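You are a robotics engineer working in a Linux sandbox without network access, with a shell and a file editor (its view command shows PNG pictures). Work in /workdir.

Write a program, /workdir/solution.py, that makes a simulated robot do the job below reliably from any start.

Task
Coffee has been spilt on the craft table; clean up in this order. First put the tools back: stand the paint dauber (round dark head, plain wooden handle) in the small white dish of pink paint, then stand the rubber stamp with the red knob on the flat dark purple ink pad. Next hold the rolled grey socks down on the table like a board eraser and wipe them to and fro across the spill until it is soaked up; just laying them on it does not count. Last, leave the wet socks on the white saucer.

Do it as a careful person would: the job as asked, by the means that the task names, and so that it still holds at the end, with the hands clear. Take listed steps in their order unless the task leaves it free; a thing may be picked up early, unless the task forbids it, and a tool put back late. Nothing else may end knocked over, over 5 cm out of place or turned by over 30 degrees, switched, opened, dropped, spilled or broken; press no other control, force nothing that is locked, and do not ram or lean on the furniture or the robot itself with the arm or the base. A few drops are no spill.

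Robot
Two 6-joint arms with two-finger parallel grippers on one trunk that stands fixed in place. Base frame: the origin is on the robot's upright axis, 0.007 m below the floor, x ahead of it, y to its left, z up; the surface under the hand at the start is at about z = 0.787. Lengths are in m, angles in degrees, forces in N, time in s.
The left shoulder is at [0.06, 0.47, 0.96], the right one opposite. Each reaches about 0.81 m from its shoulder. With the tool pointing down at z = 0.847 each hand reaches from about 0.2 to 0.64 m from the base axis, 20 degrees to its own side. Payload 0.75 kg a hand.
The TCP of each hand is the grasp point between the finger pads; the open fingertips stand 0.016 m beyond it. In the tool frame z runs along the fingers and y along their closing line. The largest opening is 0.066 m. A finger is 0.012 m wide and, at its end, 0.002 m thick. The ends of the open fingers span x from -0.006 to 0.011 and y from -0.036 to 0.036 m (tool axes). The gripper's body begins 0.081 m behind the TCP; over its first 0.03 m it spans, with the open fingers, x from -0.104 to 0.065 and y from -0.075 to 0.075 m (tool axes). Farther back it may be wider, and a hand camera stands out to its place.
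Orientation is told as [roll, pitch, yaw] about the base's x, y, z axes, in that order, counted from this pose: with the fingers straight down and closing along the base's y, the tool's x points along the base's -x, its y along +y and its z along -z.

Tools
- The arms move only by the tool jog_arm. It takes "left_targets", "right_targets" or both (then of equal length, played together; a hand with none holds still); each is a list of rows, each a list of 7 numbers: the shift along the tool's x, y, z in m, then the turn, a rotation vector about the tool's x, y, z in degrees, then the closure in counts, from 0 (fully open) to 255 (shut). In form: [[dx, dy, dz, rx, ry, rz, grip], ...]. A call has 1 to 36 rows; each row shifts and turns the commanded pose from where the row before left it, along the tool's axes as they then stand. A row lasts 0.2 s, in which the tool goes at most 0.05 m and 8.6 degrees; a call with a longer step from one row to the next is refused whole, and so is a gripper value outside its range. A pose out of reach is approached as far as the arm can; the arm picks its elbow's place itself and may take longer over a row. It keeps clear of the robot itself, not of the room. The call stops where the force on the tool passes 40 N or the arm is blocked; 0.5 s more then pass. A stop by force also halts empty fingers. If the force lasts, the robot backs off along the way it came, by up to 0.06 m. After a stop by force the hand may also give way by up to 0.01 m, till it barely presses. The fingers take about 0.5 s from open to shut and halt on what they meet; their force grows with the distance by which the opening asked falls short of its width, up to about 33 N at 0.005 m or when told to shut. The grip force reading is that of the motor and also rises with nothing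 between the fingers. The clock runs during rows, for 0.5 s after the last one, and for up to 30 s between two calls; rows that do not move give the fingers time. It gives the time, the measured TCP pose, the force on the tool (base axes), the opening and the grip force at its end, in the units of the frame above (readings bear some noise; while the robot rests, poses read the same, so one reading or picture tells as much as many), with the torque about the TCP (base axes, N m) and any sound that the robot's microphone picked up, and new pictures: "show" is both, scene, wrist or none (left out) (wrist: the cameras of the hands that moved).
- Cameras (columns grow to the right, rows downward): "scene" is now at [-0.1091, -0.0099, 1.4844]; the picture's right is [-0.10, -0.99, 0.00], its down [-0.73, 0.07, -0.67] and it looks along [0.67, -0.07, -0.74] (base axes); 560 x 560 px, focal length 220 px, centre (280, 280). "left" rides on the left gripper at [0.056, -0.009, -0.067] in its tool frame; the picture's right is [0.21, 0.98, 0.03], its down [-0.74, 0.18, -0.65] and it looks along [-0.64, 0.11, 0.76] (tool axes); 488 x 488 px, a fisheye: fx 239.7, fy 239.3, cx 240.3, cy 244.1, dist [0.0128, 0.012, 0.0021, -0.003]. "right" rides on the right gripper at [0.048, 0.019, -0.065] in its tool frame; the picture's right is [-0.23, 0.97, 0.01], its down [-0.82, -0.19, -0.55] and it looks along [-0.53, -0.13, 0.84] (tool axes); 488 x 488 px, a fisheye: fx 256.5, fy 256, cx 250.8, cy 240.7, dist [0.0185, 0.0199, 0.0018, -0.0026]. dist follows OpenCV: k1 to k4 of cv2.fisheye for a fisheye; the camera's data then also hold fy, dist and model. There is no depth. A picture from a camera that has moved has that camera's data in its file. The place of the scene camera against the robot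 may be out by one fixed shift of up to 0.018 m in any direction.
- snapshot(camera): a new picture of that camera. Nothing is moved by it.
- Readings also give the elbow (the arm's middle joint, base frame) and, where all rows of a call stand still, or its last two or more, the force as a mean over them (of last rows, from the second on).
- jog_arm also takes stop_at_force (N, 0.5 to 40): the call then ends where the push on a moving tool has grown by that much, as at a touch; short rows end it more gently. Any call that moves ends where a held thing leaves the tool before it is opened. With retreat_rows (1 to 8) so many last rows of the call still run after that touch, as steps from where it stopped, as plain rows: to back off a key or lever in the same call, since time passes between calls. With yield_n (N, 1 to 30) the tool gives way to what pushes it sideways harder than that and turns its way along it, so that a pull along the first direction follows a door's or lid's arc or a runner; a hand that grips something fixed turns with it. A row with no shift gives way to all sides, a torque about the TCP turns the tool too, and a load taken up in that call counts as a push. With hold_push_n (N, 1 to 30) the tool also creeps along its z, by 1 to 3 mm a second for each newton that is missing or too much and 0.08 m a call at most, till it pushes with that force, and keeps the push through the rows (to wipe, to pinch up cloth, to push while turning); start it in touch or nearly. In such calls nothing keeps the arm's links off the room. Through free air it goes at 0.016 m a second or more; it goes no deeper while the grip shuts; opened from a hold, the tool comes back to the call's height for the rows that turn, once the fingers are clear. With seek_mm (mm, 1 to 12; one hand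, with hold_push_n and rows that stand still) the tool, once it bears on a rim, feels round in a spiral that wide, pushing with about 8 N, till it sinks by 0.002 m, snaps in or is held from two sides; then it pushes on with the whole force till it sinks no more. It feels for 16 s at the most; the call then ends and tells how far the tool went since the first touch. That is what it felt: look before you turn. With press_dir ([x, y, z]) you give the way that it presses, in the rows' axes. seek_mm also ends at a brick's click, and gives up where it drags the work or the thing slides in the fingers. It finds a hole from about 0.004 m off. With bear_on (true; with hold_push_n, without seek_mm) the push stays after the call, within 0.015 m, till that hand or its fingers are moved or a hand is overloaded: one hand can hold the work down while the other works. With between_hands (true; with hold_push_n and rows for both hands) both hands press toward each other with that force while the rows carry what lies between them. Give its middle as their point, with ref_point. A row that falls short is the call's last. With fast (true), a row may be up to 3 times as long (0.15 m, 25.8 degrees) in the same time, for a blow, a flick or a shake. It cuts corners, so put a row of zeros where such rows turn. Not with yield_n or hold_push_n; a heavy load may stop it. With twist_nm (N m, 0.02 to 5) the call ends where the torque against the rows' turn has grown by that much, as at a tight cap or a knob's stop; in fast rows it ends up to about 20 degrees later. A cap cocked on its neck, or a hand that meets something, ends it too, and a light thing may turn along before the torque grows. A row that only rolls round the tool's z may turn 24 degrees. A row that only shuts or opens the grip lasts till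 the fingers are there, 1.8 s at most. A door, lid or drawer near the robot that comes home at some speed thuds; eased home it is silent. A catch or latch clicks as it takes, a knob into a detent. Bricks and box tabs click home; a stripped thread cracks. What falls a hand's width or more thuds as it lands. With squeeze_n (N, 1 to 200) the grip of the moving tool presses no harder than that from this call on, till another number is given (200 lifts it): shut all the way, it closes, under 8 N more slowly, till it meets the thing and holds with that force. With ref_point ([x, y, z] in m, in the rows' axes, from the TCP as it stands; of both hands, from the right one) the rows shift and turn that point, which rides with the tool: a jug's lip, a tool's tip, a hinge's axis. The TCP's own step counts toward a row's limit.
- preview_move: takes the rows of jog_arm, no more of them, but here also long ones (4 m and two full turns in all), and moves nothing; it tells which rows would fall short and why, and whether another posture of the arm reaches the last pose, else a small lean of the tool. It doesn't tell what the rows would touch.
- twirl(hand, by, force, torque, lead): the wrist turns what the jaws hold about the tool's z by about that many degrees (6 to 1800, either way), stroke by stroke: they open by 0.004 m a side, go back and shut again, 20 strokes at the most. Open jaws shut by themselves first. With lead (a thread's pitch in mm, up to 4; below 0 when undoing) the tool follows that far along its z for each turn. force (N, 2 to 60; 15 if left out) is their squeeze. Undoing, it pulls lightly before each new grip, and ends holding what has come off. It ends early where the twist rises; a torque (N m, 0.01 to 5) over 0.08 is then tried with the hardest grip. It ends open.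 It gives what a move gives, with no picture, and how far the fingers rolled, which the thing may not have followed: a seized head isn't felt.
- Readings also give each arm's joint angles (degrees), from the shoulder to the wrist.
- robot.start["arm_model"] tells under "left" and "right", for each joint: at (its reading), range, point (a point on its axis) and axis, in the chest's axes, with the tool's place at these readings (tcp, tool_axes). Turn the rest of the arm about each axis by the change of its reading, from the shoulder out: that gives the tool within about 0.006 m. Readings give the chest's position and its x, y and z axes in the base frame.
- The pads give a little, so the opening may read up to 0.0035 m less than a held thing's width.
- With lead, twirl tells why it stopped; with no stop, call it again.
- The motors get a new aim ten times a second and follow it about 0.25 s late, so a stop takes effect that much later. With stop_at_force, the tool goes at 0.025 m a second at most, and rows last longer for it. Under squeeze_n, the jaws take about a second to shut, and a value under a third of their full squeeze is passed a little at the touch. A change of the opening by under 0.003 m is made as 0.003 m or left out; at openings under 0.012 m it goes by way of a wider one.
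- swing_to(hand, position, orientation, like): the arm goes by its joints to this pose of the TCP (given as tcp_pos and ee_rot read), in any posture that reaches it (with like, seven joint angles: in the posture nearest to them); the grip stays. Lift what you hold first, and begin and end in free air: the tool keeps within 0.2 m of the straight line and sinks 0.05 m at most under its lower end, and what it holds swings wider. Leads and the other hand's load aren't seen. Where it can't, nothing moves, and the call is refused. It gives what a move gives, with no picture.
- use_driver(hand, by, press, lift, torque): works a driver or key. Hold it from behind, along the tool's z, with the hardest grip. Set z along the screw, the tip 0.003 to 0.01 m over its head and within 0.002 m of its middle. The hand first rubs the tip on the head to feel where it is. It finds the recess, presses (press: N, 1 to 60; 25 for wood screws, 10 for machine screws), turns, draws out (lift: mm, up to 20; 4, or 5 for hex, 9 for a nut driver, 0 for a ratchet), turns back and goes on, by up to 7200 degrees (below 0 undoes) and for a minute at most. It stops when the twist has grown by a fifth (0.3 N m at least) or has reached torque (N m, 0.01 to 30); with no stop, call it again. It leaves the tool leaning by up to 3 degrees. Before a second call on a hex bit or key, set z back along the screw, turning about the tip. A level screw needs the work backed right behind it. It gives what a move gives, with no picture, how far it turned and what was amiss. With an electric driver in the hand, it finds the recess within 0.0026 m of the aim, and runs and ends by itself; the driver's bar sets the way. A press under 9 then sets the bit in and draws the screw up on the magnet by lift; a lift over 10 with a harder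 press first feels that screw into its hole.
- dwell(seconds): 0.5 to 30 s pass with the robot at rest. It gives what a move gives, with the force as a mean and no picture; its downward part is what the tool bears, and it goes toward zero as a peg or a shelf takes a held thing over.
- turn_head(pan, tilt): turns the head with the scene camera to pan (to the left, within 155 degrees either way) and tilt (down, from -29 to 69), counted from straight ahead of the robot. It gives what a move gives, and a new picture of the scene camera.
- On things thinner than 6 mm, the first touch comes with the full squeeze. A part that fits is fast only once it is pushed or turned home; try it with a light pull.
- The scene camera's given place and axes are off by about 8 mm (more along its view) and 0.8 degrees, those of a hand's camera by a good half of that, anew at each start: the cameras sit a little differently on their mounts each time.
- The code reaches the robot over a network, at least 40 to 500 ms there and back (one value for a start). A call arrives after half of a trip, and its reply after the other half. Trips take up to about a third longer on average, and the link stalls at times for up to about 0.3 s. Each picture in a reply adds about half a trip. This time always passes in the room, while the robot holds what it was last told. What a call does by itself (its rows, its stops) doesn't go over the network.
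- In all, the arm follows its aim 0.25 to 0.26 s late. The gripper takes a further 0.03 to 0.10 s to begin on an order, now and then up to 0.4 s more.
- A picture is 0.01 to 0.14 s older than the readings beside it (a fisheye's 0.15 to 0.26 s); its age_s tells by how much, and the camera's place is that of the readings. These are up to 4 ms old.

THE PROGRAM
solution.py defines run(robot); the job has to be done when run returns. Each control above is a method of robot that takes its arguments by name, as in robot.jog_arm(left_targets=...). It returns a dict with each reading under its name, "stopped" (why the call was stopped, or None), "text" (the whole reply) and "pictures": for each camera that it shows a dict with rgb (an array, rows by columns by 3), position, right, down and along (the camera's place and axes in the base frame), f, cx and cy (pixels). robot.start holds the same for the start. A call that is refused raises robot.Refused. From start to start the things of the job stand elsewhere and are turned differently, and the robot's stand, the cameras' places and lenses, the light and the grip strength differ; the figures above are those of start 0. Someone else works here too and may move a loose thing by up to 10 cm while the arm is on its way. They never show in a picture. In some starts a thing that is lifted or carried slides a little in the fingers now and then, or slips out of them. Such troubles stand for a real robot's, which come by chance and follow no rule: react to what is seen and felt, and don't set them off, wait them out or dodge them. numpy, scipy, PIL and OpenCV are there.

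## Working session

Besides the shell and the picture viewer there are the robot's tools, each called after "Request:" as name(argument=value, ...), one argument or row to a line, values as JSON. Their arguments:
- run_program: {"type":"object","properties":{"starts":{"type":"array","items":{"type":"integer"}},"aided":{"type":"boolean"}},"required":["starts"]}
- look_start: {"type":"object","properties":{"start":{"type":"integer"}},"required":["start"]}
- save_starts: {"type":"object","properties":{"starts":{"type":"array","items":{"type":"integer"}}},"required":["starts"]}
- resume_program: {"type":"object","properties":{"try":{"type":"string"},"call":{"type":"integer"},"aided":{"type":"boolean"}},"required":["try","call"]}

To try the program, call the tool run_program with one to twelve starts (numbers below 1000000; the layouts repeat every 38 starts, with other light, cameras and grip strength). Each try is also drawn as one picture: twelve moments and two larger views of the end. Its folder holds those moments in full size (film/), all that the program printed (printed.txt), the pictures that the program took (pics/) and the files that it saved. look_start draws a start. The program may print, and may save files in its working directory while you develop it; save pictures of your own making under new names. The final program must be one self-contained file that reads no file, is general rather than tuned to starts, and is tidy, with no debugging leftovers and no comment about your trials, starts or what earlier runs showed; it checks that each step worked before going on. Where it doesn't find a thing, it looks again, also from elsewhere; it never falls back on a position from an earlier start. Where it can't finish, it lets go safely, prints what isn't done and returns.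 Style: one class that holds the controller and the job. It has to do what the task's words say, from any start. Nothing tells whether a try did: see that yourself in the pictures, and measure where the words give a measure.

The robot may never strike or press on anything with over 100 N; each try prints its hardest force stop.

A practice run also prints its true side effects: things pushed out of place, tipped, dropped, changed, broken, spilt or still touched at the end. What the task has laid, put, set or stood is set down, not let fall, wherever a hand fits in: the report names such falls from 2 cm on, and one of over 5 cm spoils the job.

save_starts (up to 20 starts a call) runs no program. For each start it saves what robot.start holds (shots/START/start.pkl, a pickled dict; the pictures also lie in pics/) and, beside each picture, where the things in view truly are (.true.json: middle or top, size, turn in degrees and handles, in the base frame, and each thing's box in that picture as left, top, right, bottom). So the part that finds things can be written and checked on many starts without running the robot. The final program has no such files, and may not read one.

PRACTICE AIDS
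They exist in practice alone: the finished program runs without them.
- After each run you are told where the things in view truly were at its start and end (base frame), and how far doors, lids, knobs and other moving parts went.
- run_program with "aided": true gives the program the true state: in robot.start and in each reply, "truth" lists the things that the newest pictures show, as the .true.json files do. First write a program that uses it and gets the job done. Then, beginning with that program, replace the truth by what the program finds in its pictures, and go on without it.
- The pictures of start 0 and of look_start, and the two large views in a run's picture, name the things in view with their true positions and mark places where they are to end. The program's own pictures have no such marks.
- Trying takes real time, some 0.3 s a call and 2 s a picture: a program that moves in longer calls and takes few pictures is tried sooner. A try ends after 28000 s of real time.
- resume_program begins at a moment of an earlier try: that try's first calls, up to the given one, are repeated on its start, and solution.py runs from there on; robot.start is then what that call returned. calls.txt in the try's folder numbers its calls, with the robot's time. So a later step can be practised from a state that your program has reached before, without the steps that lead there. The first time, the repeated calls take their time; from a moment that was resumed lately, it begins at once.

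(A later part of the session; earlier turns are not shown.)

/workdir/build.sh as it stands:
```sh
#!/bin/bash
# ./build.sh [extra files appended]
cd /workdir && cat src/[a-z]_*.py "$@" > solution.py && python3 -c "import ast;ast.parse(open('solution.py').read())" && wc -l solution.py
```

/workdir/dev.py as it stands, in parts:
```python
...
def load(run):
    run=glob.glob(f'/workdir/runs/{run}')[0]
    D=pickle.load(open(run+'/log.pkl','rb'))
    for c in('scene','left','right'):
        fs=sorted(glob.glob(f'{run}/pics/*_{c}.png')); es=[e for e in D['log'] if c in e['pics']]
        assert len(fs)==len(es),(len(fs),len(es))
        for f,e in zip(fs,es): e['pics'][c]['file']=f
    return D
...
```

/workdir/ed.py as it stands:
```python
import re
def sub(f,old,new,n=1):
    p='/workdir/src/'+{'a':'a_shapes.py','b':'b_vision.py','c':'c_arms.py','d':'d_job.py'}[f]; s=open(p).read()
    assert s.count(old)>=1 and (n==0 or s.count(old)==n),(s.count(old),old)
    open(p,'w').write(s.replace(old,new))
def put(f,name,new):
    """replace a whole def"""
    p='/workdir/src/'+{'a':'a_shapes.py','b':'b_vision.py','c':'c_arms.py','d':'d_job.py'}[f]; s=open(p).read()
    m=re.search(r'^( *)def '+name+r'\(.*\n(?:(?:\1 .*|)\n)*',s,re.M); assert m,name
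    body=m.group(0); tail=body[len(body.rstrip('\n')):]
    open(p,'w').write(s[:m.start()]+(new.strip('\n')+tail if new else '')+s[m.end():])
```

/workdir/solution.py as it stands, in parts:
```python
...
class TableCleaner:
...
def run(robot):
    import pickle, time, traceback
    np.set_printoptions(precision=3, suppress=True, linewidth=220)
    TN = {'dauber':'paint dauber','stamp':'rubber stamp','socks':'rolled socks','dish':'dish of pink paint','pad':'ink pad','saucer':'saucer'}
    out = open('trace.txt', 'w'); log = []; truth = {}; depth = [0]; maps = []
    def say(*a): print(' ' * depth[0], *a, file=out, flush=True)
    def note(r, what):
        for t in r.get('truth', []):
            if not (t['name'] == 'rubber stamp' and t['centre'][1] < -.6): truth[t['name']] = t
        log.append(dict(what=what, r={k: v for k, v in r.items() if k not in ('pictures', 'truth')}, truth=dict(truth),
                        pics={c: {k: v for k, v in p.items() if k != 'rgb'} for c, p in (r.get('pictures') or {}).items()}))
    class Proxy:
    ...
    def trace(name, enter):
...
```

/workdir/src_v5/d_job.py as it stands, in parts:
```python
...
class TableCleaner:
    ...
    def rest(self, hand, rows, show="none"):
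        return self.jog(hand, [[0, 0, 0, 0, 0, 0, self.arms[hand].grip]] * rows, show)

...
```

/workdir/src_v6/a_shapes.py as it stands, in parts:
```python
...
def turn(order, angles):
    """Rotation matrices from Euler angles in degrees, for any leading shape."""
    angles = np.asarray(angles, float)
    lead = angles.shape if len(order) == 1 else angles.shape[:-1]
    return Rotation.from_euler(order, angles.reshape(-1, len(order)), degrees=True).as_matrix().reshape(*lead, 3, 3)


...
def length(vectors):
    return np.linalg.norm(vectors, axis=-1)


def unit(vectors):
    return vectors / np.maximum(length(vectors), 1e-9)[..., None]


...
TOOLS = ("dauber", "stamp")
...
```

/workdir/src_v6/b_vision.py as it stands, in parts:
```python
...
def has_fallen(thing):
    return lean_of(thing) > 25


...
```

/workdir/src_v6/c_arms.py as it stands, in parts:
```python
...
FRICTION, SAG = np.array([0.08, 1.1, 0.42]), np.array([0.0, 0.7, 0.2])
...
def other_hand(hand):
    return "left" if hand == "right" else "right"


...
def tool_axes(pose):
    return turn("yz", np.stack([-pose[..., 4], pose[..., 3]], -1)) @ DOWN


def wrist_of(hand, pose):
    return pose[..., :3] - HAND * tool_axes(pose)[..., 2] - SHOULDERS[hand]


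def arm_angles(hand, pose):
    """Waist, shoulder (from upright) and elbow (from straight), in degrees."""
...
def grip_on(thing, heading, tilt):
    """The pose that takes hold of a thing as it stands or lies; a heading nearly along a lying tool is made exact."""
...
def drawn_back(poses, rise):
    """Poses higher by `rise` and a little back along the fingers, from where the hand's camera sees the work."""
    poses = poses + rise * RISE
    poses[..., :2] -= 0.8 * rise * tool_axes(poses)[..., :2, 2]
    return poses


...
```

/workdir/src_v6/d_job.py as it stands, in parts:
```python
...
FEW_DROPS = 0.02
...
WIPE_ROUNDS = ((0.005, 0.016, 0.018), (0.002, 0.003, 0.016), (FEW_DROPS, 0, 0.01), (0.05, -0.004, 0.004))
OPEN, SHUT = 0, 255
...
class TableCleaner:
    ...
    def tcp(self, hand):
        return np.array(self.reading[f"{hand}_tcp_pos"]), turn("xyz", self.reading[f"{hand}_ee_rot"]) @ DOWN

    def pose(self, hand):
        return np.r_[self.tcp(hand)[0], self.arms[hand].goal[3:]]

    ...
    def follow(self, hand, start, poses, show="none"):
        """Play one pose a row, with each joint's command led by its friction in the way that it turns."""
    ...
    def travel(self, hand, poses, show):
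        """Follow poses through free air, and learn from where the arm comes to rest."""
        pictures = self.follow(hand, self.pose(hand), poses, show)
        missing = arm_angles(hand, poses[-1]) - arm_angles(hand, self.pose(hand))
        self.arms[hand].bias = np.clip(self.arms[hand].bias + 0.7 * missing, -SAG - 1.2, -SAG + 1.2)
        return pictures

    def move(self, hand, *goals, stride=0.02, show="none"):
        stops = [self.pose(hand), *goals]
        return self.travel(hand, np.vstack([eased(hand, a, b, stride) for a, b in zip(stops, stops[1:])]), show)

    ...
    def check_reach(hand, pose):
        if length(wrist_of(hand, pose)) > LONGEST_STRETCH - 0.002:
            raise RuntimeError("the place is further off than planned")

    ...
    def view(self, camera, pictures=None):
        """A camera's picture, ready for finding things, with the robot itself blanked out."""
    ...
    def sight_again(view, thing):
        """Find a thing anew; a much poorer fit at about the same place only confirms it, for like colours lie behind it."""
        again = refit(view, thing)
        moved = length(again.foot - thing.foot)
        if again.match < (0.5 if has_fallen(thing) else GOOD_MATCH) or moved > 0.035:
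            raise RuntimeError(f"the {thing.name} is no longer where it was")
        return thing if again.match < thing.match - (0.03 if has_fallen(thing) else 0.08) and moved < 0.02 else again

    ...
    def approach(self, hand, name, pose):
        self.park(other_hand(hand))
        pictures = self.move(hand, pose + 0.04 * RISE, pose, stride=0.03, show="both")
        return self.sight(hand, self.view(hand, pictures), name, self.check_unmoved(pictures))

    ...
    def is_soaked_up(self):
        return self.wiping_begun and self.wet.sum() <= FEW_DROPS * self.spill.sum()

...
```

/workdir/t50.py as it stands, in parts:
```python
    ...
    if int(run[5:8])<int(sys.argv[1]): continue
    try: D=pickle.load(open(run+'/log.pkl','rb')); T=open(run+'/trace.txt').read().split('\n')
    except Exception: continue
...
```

```bash
cd /workdir && cat > t51.py <<'EOF'
import pickle,numpy as np,glob,re,sys
from scipy.spatial.transform import Rotation as R
np.set_printoptions(precision=2,suppress=True,linewidth=200)
DOWN=np.diag([-1.,1,-1]); out={}
for run in sorted(glob.glob('runs/0*_start*')):
    if int(run[5:8])<10: continue
    try: D=pickle.load(open(run+'/log.pkl','rb'))
    except Exception: continue
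    for h,s in (('left',1),('right',-1)):
        v=[]
        for i,l in enumerate(D['log']):
            r=l['r']
            if h+'_tcp_pos' not in r: continue
            tool=R.from_euler('xyz',r[h+'_ee_rot'],degrees=True).as_matrix()@DOWN
            w=np.array(r[h+'_tcp_pos'])-0.1997*tool[:,2]-[.06,.47*s,.96]; L=np.linalg.norm(w); F=np.array(r[h+'_ft_force'])
            lever=0.303*np.sin(np.radians(r[h+'_joint angles'][3])/2)
            v.append(abs(F@w/L)*lever)
            if r.get('stopped') and h+' hand' in r['stopped'] and 'force' in r['stopped']:
                print(run[5:],i,h,'stretch %.3f'%L,'radial %.0f'%(F@w/L),'across %.0f'%np.linalg.norm(np.cross(F,w/L)),r['stopped'][:18],re.findall(r'\d+ N',r['stopped']))
        out.setdefault((run.split('start')[1],h),[]).append(np.percentile(v,93))
a=np.array(sorted(np.mean(v) for v in out.values())); print(len(a),np.percentile(a,[5,25,50,75,90,95,100])); print({k:np.round(v,2) for k,v in out.items() if k[0] in('35','61','63')})
EOF
python t51.py
```

```text
011_start49 46 right stretch 0.403 radial -5 across 9 stopped in row 6 ( ['40 N']
017_start44 29 right stretch 0.444 radial 3 across 3 stopped in row 6 ( ['40 N']
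018_start118 52 right stretch 0.381 radial -1 across 2 stopped in row 1 ( ['40 N']
018_start118 73 right stretch 0.384 radial -3 across 1 stopped in row 1 ( ['59 N']
018_start118 83 right stretch 0.385 radial 3 across 2 stopped in row 1 ( ['55 N']
018_start118 94 right stretch 0.385 radial -4 across 1 stopped in row 1 ( ['47 N']
018_start126 46 right stretch 0.419 radial -3 across 7 stopped in row 5 ( ['45 N']
022_start61 32 right stretch 0.582 radial -34 across 3 stopped in row 16  ['40 N']
022_start63 46 right stretch 0.590 radial -37 across 4 stopped in row 4 ( ['40 N']
022_start63 47 right stretch 0.582 radial -35 across 4 stopped in row 3 ( ['40 N']
025_start35 12 left stretch 0.595 radial -28 across 1 stopped in row 3 ( ['40 N']
025_start35 13 left stretch 0.592 radial -35 across 4 stopped in row 3 ( ['40 N']
025_start35 14 left stretch 0.589 radial -34 across 3 stopped in row 4 ( ['40 N']
025_start35 15 left stretch 0.585 radial -34 across 4 stopped in row 4 ( ['40 N']
025_start35 86 right stretch 0.418 radial -8 across 9 stopped in row 6 ( ['40 N']
025_start35 92 right stretch 0.433 radial -7 across 9 stopped in row 5 ( ['42 N']
025_start35 98 right stretch 0.452 radial -6 across 10 stopped in row 5 ( ['51 N']
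025_start35 104 right stretch 0.430 radial -2 across 2 stopped in row 5 ( ['40 N']
116 [2.75 3.05 3.36 3.62 3.83 4.03 4.19]
{('61', 'left'): array([2.84]), ('61', 'right'): array([4.08]), ('63', 'left'): array([3.34]), ('63', 'right'): array([3.66]), ('35', 'left'): array([3.65]), ('35', 'right'): array([3.62])}
```

```bash
cd /workdir && sed -n 280,312p src/d_job.py; sed -n 400,428p src/d_job.py; sed -n 503,548p src/d_job.py; sed -n 603,688p src/d_job.py; grep -n "def table_maps\|def map_table\|def wet\|def height_map\|def room" -A22 src/b_vision.py | head -90
```

```text
    def update_table(self, view):
        """Map where the table is wet, right up to the saucer's rim, free or cluttered; what is hidden stays as last seen."""
        seen = from_above(view, np.ones(view.hidden.shape), ROUGH_TABLE_Z) > 0.99
        coffee, bare = (from_above(view, mask, ROUGH_TABLE_Z) > 0.5 for mask in (view.masks["coffee"], view.bare))
        if not self.wiping_begun:
            self.spill = ndimage.binary_fill_holes(largest_patch(ndimage.binary_opening(coffee | self.wet & ~seen, iterations=2)))
        self.wet = np.where(seen, coffee, self.wet)
        if "saucer" in self.things:
            by_rim = around(self.things["saucer"].foot, SHAPES["saucer"].extent + 0.025)
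            self.wet[by_rim] = sample(view.masks["coffee"], project(view, at_height(CELLS[by_rim], ROUGH_TABLE_Z))) > 0.5
        self.wet &= distance_from(self.spill) < 0.025
        self.clutter = ndimage.binary_opening(np.where(seen, ~bare, self.clutter), iterations=2) & ~self.spill
        self.free = ndimage.binary_closing(np.where(seen, bare, self.free))

    def draw_aside(self, hand):
        """Hold a thing out of the scene camera's way, over a free part of the table on its hand's side."""
        middle = CELLS[self.spill].mean(0)[1] if self.spill.any() else 0
        self.carry(self.resting_pose((0.4, middle + 0.29 * SIDES[hand])) + CARRY_GAP * RISE)

    def survey(self):
        """Clear the view and map the table; things that are not found are searched for from elsewhere."""
        for hand in sorted(SIDES, key=self.holds):
            self.draw_aside(hand) if self.holds(hand) else self.park(hand)
        for pan in (None, None, 0, -25, 15):
            view = self.view("scene", None if pan is None else self.robot.turn_head(pan=pan, tilt=50)["pictures"])
            self.lost |= {name for name, state in self.update_things(view).items() if state == "gone"}
            self.update_table(view)
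            if len(self.things) == len(SHAPES) and self.spill.any():
                break
        for name in sorted(self.lost):
            self.search_with_hands(name)
        self.at_home = {name for name in self.at_home if self.is_over_home(name)}

    def heights(self, *without):
        """How high things stand on each cell of the map."""
        heights = 0.035 * self.clutter
        heights[CELLS[..., 0] + self.shift(None, np.array([STAND_EDGE, 0]))[0] < STAND_EDGE] = STAND_TOP - ROUGH_TABLE_Z
        for name, thing in self.things.items():
            for part in body_of(thing) if name not in without else []:
                heights = np.maximum(heights, footprint(part) * (part[:, 2].max() - ROUGH_TABLE_Z))
        return heights

    def room(self, *without):
        """The distance from each point over the table to the nearest thing."""
        return ndimage.distance_transform_edt(self.heights(*without)[..., None] <= np.arange(0, 0.15, CELL)) * CELL

    def grips(self, hand, name, feet, tilts, room, along=None):
        """For each foot and tilt, the cost of the best heading and its pose; `along` fixes the heading's line."""
        feet = np.atleast_2d(feet)
        shift = self.shift(hand, feet.mean(0))
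        outward = bearing(feet - SHOULDERS[hand])[:, None, None]
        twists = np.arange(-75, 76, 15) if along is None else wrap(along + np.array([0, 180]) - outward)
        poses = grip_poses(name, feet[:, None, None] + shift, outward + twists, np.array(tilts)[:, None])
        costs = grip_costs(hand, poses, room, shift)
        return costs.min(-1), np.take_along_axis(poses, costs.argmin(-1)[..., None, None], -2)[..., 0, :]

    def wet_beyond(self, hand, tilts):
        """For each tilt, the wet cells that the socks cannot reach in that hand."""
        reach = PLANNED_STRETCH + 0.015 + HAND * np.sin(np.radians(tilts))
        return length(CELLS[self.wet] - SHOULDERS[hand][:2]) > np.atleast_1d(reach)[:, None]

    def home_grips(self, hand, name, tilts, room):
    def plan_strokes(self, saucer_gap, other_gap):
        """Lines of poses that wipe what this hand can reach while the socks keep these gaps; each begins on a roomy spot."""
        hand = self.held.hand
        shift = self.shift(hand, CELLS[self.spill].mean(0))

        def poses_at(places):
            return self.easiest_poses(at_height(places, ROUGH_TABLE_Z) + shift)

        near = distance_from(self.wet) < 0.09
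        poses = poses_at(CELLS[near])
        gaps = np.minimum(signed_distance(self.heights("socks") > 0) - saucer_gap,
                          signed_distance(self.heights("socks", "saucer") > 0) - other_gap)
        socks = poses[:, None, :3] + np.vstack(body_of(self.held)) @ tool_axes(poses).swapaxes(1, 2)
        hand_room = lookup(self.room("socks"), hand_points(poses, self.opening(hand)) - shift + 0.003 * UP).min((1, 2))
        clearance, feasible = np.zeros(near.shape), (strain(hand, poses) < NEVER) & (hand_room > 0.01)
        clearance[near] = feasible * np.minimum(lookup(gaps, socks - shift).min(1), 0.018)
        allowed = clearance > 0
        if not allowed.any():
            return []
        distance, nearest = ndimage.distance_transform_edt(~allowed, CELL, return_indices=True)
        wet = self.wet & (distance < 0.045)
        groups, count = ndimage.label(distance_from(wet) < 0.025)
        strokes = []
        for group in range(1, count + 1):
            line = wiping_lanes(CELLS[wet & (groups == group)], (SHOULDERS[hand] - shift)[:2])
            cells = tuple(np.clip(np.round((line - ZONE_LOW) / CELL).astype(int), 0, np.array(wet.shape) - 1).T)
            line = np.where(allowed[cells][:, None], line, CELLS[nearest[0][cells], nearest[1][cells]])
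            for piece in np.split(line, 1 + np.flatnonzero(length(np.diff(line, axis=0)) > 0.045)):
                if length(np.ptp(piece, axis=0)) > 0.015:
                    touchdown = CELLS.reshape(-1, 2)[np.argmax(clearance - 0.35 * length(CELLS - piece[0]))]
                    strokes.append(poses_at(in_strides([touchdown, *piece])))
        return strokes

    def holding_poses(self, places, headings):
        """The poses in which the held thing rests on the given places."""
        poses = np.stack(np.broadcast_arrays(*np.moveaxis(places, -1, 0), headings, self.held.tilt), -1)
        poses[..., :3] -= tool_axes(poses) @ self.held.sole
        return poses

    def easiest_poses(self, places):
        """Holding poses that head straight out from the shoulder, or as little aside as the wrist needs."""
        hand, places = self.held.hand, places[:, None]
        twists = np.arange(0 if self.held.stands else 70, 136, 5)
        poses = self.holding_poses(places, bearing(places - SHOULDERS[hand]) + SIDES[hand] * twists)
        return poses[np.arange(len(poses)), np.argmin(strain(hand, poses) + twists / 80, 1)]

    def set_down(self, pose):
        """Lower the held thing until it bears, open the hand and draw it back; the pictures from there."""
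        hand = self.held.hand
        self.lower_to_touch(hand, pose)
        self.follow(hand, self.pose(hand), [self.pose(hand)])
        self.let_go()
        return self.move(hand, drawn_back(self.pose(hand), 0.07), stride=0.012, show="wrist")

    def put_at(self, place, heading):
        hand, name = self.held.hand, self.held.name
        pictures = self.carry(self.holding_poses(place, heading) + CARRY_GAP * RISE, show="both")
        self.check_unmoved(pictures)
        if name in TOOLS and self.held.stands:
            self.check_hold(self.view(hand, pictures))
        self.set_down(self.holding_poses(place, heading))

    def put_by(self):
        """Set the held thing on a free spot in easy reach, upright if the grip allows it."""
        shoulder = SHOULDERS[self.held.hand][:2]
        pose = self.resting_pose(shoulder + 0.48 * unit(self.pose(self.held.hand)[:2] - shoulder))
        self.put_at(pose[:3] + tool_axes(pose) @ self.held.sole, pose[3])

    def deliver(self):
        """Set the held thing down in its place, or else where it can be taken anew by a hand that gets it there."""
        hand, name = self.held.hand, self.held.name
        form, room = SHAPES[name], self.room(name, SHAPES[name].home)
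        (home_cost, home_pose), (relay_cost, relay_pose) = (plan(hand, name, np.array([self.held.tilt]), room)
                                                            for plan in (self.home_grips, self.relay_grips))
        if has_fallen(self.held_thing()) or min(home_cost[0], relay_cost[0]) >= NEVER:
            return self.put_by()
        goes_home = home_cost[0] <= relay_cost[0]
        pose = home_pose[0] if goes_home else relay_pose[0]
        foot, heading = pose[:3] + tool_axes(pose) @ PINCH - form.grip_height * UP, pose[3]
        if goes_home and name in TOOLS:
            self.stand_at_home(foot, heading)
        else:
            self.put_at(foot, heading)
        if goes_home:
            self.at_home.add(name)
            self.things[name].foot = self.things[form.home].foot

    def stand_at_home(self, foot, heading):
        """Stand the held tool on the middle of its seat, as the hand's camera shows both, and see that it stays so."""
        hand, name = self.held.hand, self.held.name
        home = SHAPES[name].home
        pictures = self.carry(drawn_back(self.holding_poses(foot, heading), 0.02) + 0.022 * RISE, show="both")
        unmoved, view = self.check_unmoved(pictures), self.view(hand, pictures)
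        self.check_hold(view)
        hide_behind(view, self.held_thing(), home, 5)
        seat = self.sight(hand, view, home, unmoved)
        foot = point_of(seat, SHAPES[home].seat * UP)
        pose = self.holding_poses(foot, heading)
        self.check_reach(hand, pose)
        self.move(hand, pose + 0.032 * RISE, stride=0.012)
        view = self.view(hand, self.set_down(pose))
        tool = self.sight_again(view, thing_at(name, foot, np.eye(3)))
        hide_behind(view, tool, home, 3)
        if lean_of(tool) > 18 or length((tool.foot - self.sight_again(view, seat).foot)[:2]) > SHAPES[home].leeway:
            raise RuntimeError(f"it does not stand well on the {home}")

    def is_soaked_up(self):
        return self.wiping_begun and self.wet.sum() <= FEW_DROPS * self.spill.sum()

    def may_wipe(self, hand):
        """Whether another round is due; those close to other things wait until the other hand has had its turn."""
        rounds = WIPE_ROUNDS[self.wiping_rounds[hand]:None if self.wiping_rounds[other_hand(hand)] else 2]
        return bool(rounds) and self.wet.sum() > rounds[0][0] * self.spill.sum()

    def wipe(self):
        """Rub the held socks over the wet places, look, and go over what is left."""
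        hand = self.held.hand
        while self.may_wipe(hand):
            strokes = self.plan_strokes(*WIPE_ROUNDS[self.wiping_rounds[hand]][1:])
            for stroke in strokes:
                self.check_unmoved(self.carry(stroke[0] + CARRY_GAP * RISE, show="scene"))
                self.wiping_begun = True
                self.lower_to_touch(hand, stroke[0])
                lowest = self.pose(hand)[2] - 0.006
                for piece in np.array_split(stroke, len(stroke) // 24 + 1):
                    piece[:, :2] -= WIPE_SPLAY * unit(piece[:, :2] - SHOULDERS[hand][:2])
                    piece[:, 2] = max(self.pose(hand)[2], lowest) - WIPE_PRESS
                    self.follow(hand, self.arms[hand].goal, piece)
            self.wiping_rounds[hand] += 1
            if strokes:
                self.survey()
```

```bash
cd /workdir && cat > t52.py <<'EOF'
import pickle,numpy as np,glob,re,sys
for run in sorted(glob.glob('runs/0*_start*')):
    if int(run[5:8])<int(sys.argv[1]): continue
    try: D=pickle.load(open(run+'/log.pkl','rb')); T=open(run+'/trace.txt').read().split('\n')
    except Exception: continue
    spans=[]; a=None; i=0; wets=[]
    for l in T:
        m=re.search(r'#(\d+)',l); i=int(m[1]) if m else i
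        if l.strip().startswith('strokes (arr'): a=i
        if l.strip().startswith('wet') and a is not None: spans.append((a,i,l.split()[1])); a=None
    out=[]; any_=False
    for a,b,w in spans:
        s=f'[{w}'
        for n in ('dish of pink paint','ink pad','saucer'):
            p,q=D['log'][a]['truth'][n],D['log'][b]['truth'][n]
            d=np.linalg.norm(np.subtract(p['centre'],q['centre']))*1000
            k=[k for k in p if 'turn' in k or 'yaw' in k][0]
            if d>2.5: s+=f" {n[:4]} {d:.0f}mm {(q[k]-p[k]+180)%360-180:.0f}deg"; any_=any_ or n!='saucer'
        out.append(s+']')
    if any_ or len(spans)>2 or len(sys.argv)>2: print(run[5:],*out, re.findall(r'WIPE_ROUNDS = (.*)|WIPE_GAPS = (.*)',open(run+'/solution.py').read()) if any_ and len(sys.argv)<3 else '')
EOF
python t52.py 3
```

```text
004_start2 [0 dish 11mm 6deg] []
005_start14 [202] [165] [154] [152] 
008_start0 [0 dish 4mm 5deg] []
011_start46 [13] [0 dish 4mm 2deg] []
011_start49 [87] [22] [13] [0] 
012_start48 [0 dish 34mm -29deg] []
012_start53 [0 ink  19mm -13deg] []
012_start85 [125 dish 10mm -6deg] [64] [48] [24] []
013_start83 [4] [4] [0] 
018_start115 [187] [32] [28 dish 6mm 7deg] [24 dish 6mm 7deg] [24] [24 dish 8mm 9deg] []
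018_start122 [2] [0 dish 59mm -87deg ink  22mm 5deg] []
018_start125 [91] [72] [68] [69] [67] [0] 
```

```bash
cd /workdir && python - <<'EOF'
from ed import sub
sub('d','''        """Follow poses through free air, and learn from where the arm comes to rest."""
        pictures = self.follow(hand, self.pose(hand), poses, show)
        missing = arm_angles(hand, poses[-1]) - arm_angles(hand, self.pose(hand))
        self.arms[hand].bias = np.clip(self.arms[hand].bias + 0.7 * missing, -SAG - 1.2, -SAG + 1.2)
        return pictures
''','''        """Follow poses through free air, and learn from where the arm comes to rest."""
        try:
            pictures = self.follow(hand, self.pose(hand), poses, show)
        except RuntimeError:
            if not (restarts and self.stopped_by_friction(hand)):
                raise
            reached = length(poses[:, :3] - self.tcp(hand)[0]).argmin()
            return self.travel(hand, poses[min(reached + 1, len(poses) - 1):], show, restarts - 1)
        if not self.landed_finger(hand):
            missing = arm_angles(hand, poses[-1]) - arm_angles(hand, self.pose(hand))
            self.arms[hand].bias = np.clip(self.arms[hand].bias + 0.7 * missing, -SAG - 1.2, -SAG + 1.2)
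        return pictures
''')
sub('d','def travel(self, hand, poses, show):','def travel(self, hand, poses, show, restarts=5):')
sub('d','''    def take_up_pose(self, hand):''','''    def stopped_by_friction(self, hand):
        """Near full stretch the joints' friction alone reads as a large force along the arm, which can stop a move."""
        wrist, force = wrist_of(hand, self.pose(hand)), np.array(self.reading[f"{hand}_ft_force"])
        along, across = abs(force @ unit(wrist)), length(np.cross(force, unit(wrist)))
        return bool(self.reading["stopped"]) and length(wrist) > 0.56 and along > 20 and across < 8

    def landed_finger(self, hand):
        """The side (1 or -1 along the tool's y) of an open finger that holds the hand up on something, or else 0."""
        arm, push = self.arms[hand], self.reading[f"{hand}_ft_force"][2]
        if arm.grip != OPEN or self.pose(hand)[2] - arm.goal[2] < 0.008 or push < 12:
            return 0
        return -np.sign(self.reading[f"{hand}_wrist_torque"] @ self.tcp(hand)[1][:, 0])

    def take_up_pose(self, hand):''')
sub('d','''        thing = self.approach(hand, name, drawn_back(pose, 0.08))

        def goal_at(rise):
            goal = grip_on(thing, *pose[3:])
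            goal[2]''','''        thing, aside = self.approach(hand, name, drawn_back(pose, 0.08)), 0

        def goal_at(rise):
            goal = grip_on(thing, *pose[3:])
            goal[:3] += aside * tool_axes(goal)[:, 1]
            goal[2]''')
sub('d','''        self.check_reach(hand, goal_at(0))
        self.handled.add(name)
        self.tried_grips.append(pose)
        for rise, tolerance in ((0.04, 0.005), (0.028 if has_fallen(thing) else 0, 0.004 if name in TOOLS else 0.012)):
            for _ in range(4):
                thing = self.sight_again(self.view(hand, self.move(hand, goal_at(rise), stride=0.012, show="wrist")), thing)
                if length((goal_at(rise) - self.pose(hand))[:3] * (1, 1, 0.7)) < tolerance:
                    break
''','''        def steer(rise, tolerance):
            nonlocal thing
            for _ in range(4):
                thing = self.sight_again(self.view(hand, self.move(hand, goal_at(rise), stride=0.012, show="wrist")), thing)
                if self.landed_finger(hand) or length((goal_at(rise) - self.pose(hand))[:3] * (1, 1, 0.7)) < tolerance:
                    break

        self.check_reach(hand, goal_at(0))
        self.handled.add(name)
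        self.tried_grips.append(pose)
        for sidestep in (0.005, 0.003, 0.002, 0):
            steer(0.04, 0.005)
            steer(0.028 if has_fallen(thing) else 0, 0.004 if name in TOOLS else 0.012)
            if not self.landed_finger(hand):
                break
            if name in TOOLS or not sidestep:
                raise RuntimeError("a finger came down on something")
            aside += sidestep * self.landed_finger(hand)
''')
sub('d','WIPE_ROUNDS = ((0.005, 0.016, 0.018), (0.002, 0.003, 0.016), (FEW_DROPS, 0, 0.01), (0.05, -0.004, 0.004))',
        'WIPE_ROUNDS = ((0.005, 0.016, 0.018), (0.002, 0.003, 0.012), (0.005, 0, 0.005), (0.05, -0.004, 0.003))')
sub('d','''those close to other things wait until the other hand has had its turn."""
        rounds = WIPE_ROUNDS[self.wiping_rounds[hand]:None if self.wiping_rounds[other_hand(hand)] else 2]
''','''those close to other things wait while the other hand has a turn to come."""
        is_last_turn = self.wiping_rounds[other_hand(hand)] or self.is_soaked_up()
        rounds = WIPE_ROUNDS[self.wiping_rounds[hand]:None if is_last_turn else 2]
''')
EOF
sed -n '/def view/,/def calibrate/p' src/d_job.py; awk 'length>130' src/*.py; ./build.sh debug_tail.py
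cat > t53.py <<'EOF'
import pickle,numpy as np,glob,re,sys
# would landed_finger have fired in earlier logs?
for run in sorted(glob.glob('runs/0*_start*')):
    if int(run[5:8])<15: continue
    try: D=pickle.load(open(run+'/log.pkl','rb')); T=open(run+'/trace.txt').read().split('\n')
    except Exception: continue
    for l in T:
        if '> pick' in l: what=l.split()[-1]
        m=re.search(r'#(\d+) ([lr]) to \[(.*?)\] miss \[(.*?)\]',l)
        if m:
            i=int(m[1]); h={'l':'left','r':'right'}[m[2]]; miss=np.array(m[4].split(),float); r=D['log'][i]['r']
            if r[h+'_opening']>0.063 and (miss[2]>6 or r[h+'_ft_force'][2]>12): print(run[5:],i,what,miss,r[h+'_ft_force'])
EOF
python t53.py
```

```text
    def view(self, camera, pictures=None):
        """A camera's picture, ready for finding things, with the robot itself blanked out."""
        picture = (pictures or self.robot.snapshot(camera=camera)["pictures"])[camera]
        if camera not in self.gains:
            self.gains[camera] = white_balance(np.asarray(picture["rgb"], np.uint8))
        if camera == "scene":
            view = make_view(picture, self.gains[camera], 0)
            parts = [part for hand in SIDES for part in arm_parts(hand, self.reading[f"{hand}_elbow"], *self.tcp(hand))]
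            hide_before_table(view)
            view.hidden |= silhouette(view, parts + (body_of(self.held_thing()) if self.held else []), 7)
        else:
            tcp, tool = self.tcp(camera)
            view = make_view(picture, self.gains[camera], tool @ self.arms[camera].mount)
            finger = np.vstack([FINGER, FINGER_ROOT]) + (0, self.opening(camera) / 2, 0)
            view.hidden |= silhouette(view, [tcp + finger * (1, side, 1) @ tool.T for side in (1, -1)], 2)
        view.hidden |= meet_level(view, view.rays, STAND_TOP)[..., 0] < STAND_EDGE
        return view

    def calibrate(self, hand):
1564 solution.py
015_start0 44 dauber [ 1.4  0.9 10.6] [13.1, 0.8, 6.5]
015_start0 109 stamp [2.3 1.1 6.1] [11.5, -0.8, 3.1]
015_start3 44 dauber [ 1.4 -1.  10.4] [11.3, 0.8, 5.9]
015_start3 94 stamp [ 3.9 -0.6  6.8] [11.4, 0.6, 2.9]
015_start46 16 dauber [1.7 2.5 8.5] [13.0, 1.2, 2.9]
015_start46 20 dauber [1.4 1.  7.3] [14.1, 1.9, 3.6]
015_start46 47 dauber [-5.7  3.8  6.6] [13.2, 2.1, 6.0]
015_start46 63 dauber [-0.7  3.8 10.6] [14.2, 1.0, 3.6]
015_start46 76 stamp [ 2.1  1.6 11. ] [12.9, 2.9, 3.6]
015_start5 16 dauber [2.3 1.8 7.5] [14.3, 1.4, 4.1]
016_start21 91 socks [ 2.  -0.1  7. ] [13.8, 0.1, 2.6]
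016_start22 21 dauber [-0.7 -0.8  6.9] [11.4, 1.2, 3.1]
016_start22 111 socks [-2.5  1.8  7.7] [11.7, 0.9, 3.9]
016_start23 39 stamp [-1.4  0.5  7.7] [9.6, 1.0, 3.2]
016_start24 94 socks [-1.8 -0.1  7.6] [11.5, 0.3, 5.3]
016_start25 41 stamp [-0.1  0.6  6.8] [14.5, 0.9, 4.4]
017_start44 24 dauber [ 4.2 -1.1 16.1] [-25.4, -9.6, 22.3]
017_start44 25 dauber [2.  2.3 8.2] [19.8, 2.7, 5.6]
017_start44 26 dauber [3.5 2.3 8. ] [9.9, -0.1, 21.1]
017_start44 27 dauber [3.4 2.1 7.6] [8.4, 3.0, 20.2]
017_start44 50 dauber [0.8 0.3 7.7] [13.0, 0.7, 4.7]
017_start44 53 dauber [2.  0.4 6.8] [13.8, 1.1, 5.4]
017_start44 72 dauber [0.8 0.7 7.3] [13.3, 0.6, 5.5]
017_start44 89 dauber [-1.   0.  11.7] [12.3, 1.4, 4.7]
017_start44 102 stamp [-0.3  1.3  7.9] [11.9, 0.5, 3.6]
017_start44 106 stamp [0.9 1.6 8.7] [14.2, 1.4, 5.3]
017_start44 126 stamp [-0.8  1.2  9.3] [11.3, 1.7, 1.2]
017_start44 143 stamp [-2.6  0.8 10.2] [10.4, 0.6, 3.6]
017_start46 16 dauber [1.  2.2 8.3] [12.7, 0.9, 2.9]
017_start46 20 dauber [2.8 2.8 9.3] [14.0, 1.4, 3.9]
017_start46 47 dauber [-2.8  1.2  6.6] [13.3, 1.9, 4.4]
017_start46 65 dauber [ 0.4  2.3 11.5] [13.7, 2.0, 3.5]
017_start46 78 stamp [ 2.1  1.7 11.8] [12.9, 1.4, 3.4]
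017_start46 82 stamp [-2.1  1.2  7.1] [12.9, 1.4, 2.8]
017_start46 106 stamp [-2.   1.7  6.9] [13.2, 2.0, 4.0]
017_start46 131 stamp [-2.3  4.   6.9] [11.6, 1.3, 2.6]
017_start46 148 stamp [ 1.2  2.7 13.7] [12.1, 2.3, 2.9]
017_start5 16 dauber [0.9 1.3 6.8] [12.0, 1.4, 2.1]
017_start5 59 dauber [0.8 0.5 6.5] [13.5, 0.6, 3.4]
018_start122 111 socks [0.6 0.  7.3] [13.6, 1.6, 3.7]
018_start125 167 socks [ 2.3 -3.6 10.2] [14.0, 0.9, 5.2]
018_start126 53 socks [-3.3 -7.2 10.9] [-18.0, -12.7, 33.5]
018_start126 89 socks [ 2.1 -2.9  8.8] [13.4, 0.9, 5.1]
018_start127 77 socks [-3.5  1.2  6.8] [12.7, 1.6, 2.8]
018_start128 1 socks [-1.5  0.6  6.1] [11.6, 1.3, 2.1]
018_start128 21 dauber [-0.8  1.3  6.2] [11.6, 1.3, 4.0]
018_start130 9 dauber [ 3.2 -3.4  6.8] [-15.5, 17.8, -0.3]
018_start130 11 dauber [ 1.6 -2.4 10.5] [-18.5, 19.8, 1.3]
018_start130 101 socks [3.3 0.2 7.2] [13.9, 0.6, 4.4]
018_start131 21 dauber [ 1.  -0.7  7.1] [14.2, 0.8, 4.6]
018_start131 117 socks [ 5.5 -1.3  8.5] [14.3, 1.0, 4.0]
019_start118 25 dauber [2.1 0.6 8.8] [12.5, 1.8, 4.3]
019_start118 47 stamp [ 0.8  0.1 10.3] [13.7, 0.5, 3.8]
019_start122 139 socks [ 5.8  0.2 10.3] [12.6, 0.6, 2.5]
019_start51 1 socks [ 0.8 -0.2  6.4] [11.7, 1.7, 3.8]
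019_start51 26 dauber [-0.3  0.9  7.4] [12.1, 0.3, 3.7]
019_start51 48 stamp [-2.6  2.4  6.6] [11.3, 1.5, 4.0]
019_start51 88 socks [-2.5  0.4  6.8] [10.1, 0.8, 0.8]
019_start53 1 socks [-0.8 -1.2  6.2] [14.5, 1.1, 4.5]
019_start53 2 socks [1.3 0.2 6.7] [13.2, -0.4, 4.3]
019_start53 28 dauber [-1.7  0.2  6.2] [14.1, 1.0, 4.8]
019_start53 117 socks [0.6 0.  6.4] [10.9, -0.7, 1.0]
020_start118 47 stamp [0.1 1.  7.3] [13.9, 0.7, 3.2]
020_start156 48 stamp [-1.5  1.3  6.6] [13.0, 1.2, 4.4]
020_start57 24 dauber [0.  0.4 6.5] [14.3, 1.1, 4.2]
020_start59 19 dauber [2.1 0.4 6.1] [-17.6, -12.7, -5.2]
020_start60 154 socks [ 1.8  0.4 10.2] [11.6, 1.5, 3.7]
021_start118 67 stamp [-1.3 -0.6  8.7] [14.5, 1.8, 3.2]
021_start53 1 stamp [-0.2 -1.3  6.4] [14.6, 1.1, 4.5]
021_start53 2 stamp [1.4 0.1 7.2] [13.1, -0.4, 4.4]
022_start152 28 dauber [ 1.8  1.4 13.5] [13.1, 1.6, 3.6]
022_start152 51 stamp [-1.5  1.5 11.5] [12.8, 0.8, 4.1]
022_start152 117 socks [-0.6  1.  11.2] [13.1, 1.3, 4.5]
022_start157 94 socks [-1.7  2.3  8.6] [13.0, 1.0, 4.2]
022_start158 26 dauber [-0.3 -0.3  6.2] [13.6, 1.3, 5.6]
022_start158 110 socks [ 0.1 -1.6  8.9] [11.9, 0.5, 4.3]
023_start0 85 stamp [ 1.7 -0.2  6.3] [12.8, 1.7, 4.5]
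023_start118 87 dauber [ 2.  -1.3  7.9] [13.2, 1.0, 4.0]
023_start118 125 stamp [ 0.2 -0.3  8. ] [13.1, 1.8, 3.8]
023_start5 16 dauber [2.4 1.7 7.6] [12.8, 1.5, 3.6]
025_start35 85 socks [ 8.   1.5 15.9] [5.5, -4.6, 21.8]
025_start35 91 socks [ 8.  -0.9 16.6] [0.7, -5.4, 28.3]
025_start35 97 socks [ 4.6  3.1 16. ] [3.3, 1.0, 26.8]
025_start35 103 socks [ 7.7  0.8 15.5] [5.1, -4.5, 25.1]
025_start36 50 dauber [-1.3 -0.7  6.9] [11.0, 0.4, 4.0]
025_start36 73 stamp [-1.5  0.9  7. ] [11.3, 0.7, 3.9]
```

```bash
cd /workdir && python - <<'EOF'
from ed import sub
sub('d','''            nonlocal thing
            for _ in range(4):
                thing = self.sight_again(self.view(hand, self.move(hand, goal_at(rise), stride=0.012, show="wrist")), thing)
                if self.landed_finger(hand) or length((goal_at(rise) - self.pose(hand))[:3] * (1, 1, 0.7)) < tolerance:
                    break
''','''            """Close in on the goal, look by look; False if a finger lands on something on the way."""
            nonlocal thing
            for _ in range(4):
                thing = self.sight_again(self.view(hand, self.move(hand, goal_at(rise), stride=0.012, show="wrist")), thing)
                if self.landed_finger(hand) or length((goal_at(rise) - self.pose(hand))[:3] * (1, 1, 0.7)) < tolerance:
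                    break
            return not self.landed_finger(hand)
''')
sub('d','''            steer(0.04, 0.005)
            steer(0.028 if has_fallen(thing) else 0, 0.004 if name in TOOLS else 0.012)
            if not self.landed_finger(hand):
                break
''','''            if steer(0.04, 0.005) and steer(0.028 if has_fallen(thing) else 0, 0.004 if name in TOOLS else 0.012):
                break
''')
EOF
awk 'length>130' src/*.py; ./build.sh debug_tail.py
```

```text
1564 solution.py
```

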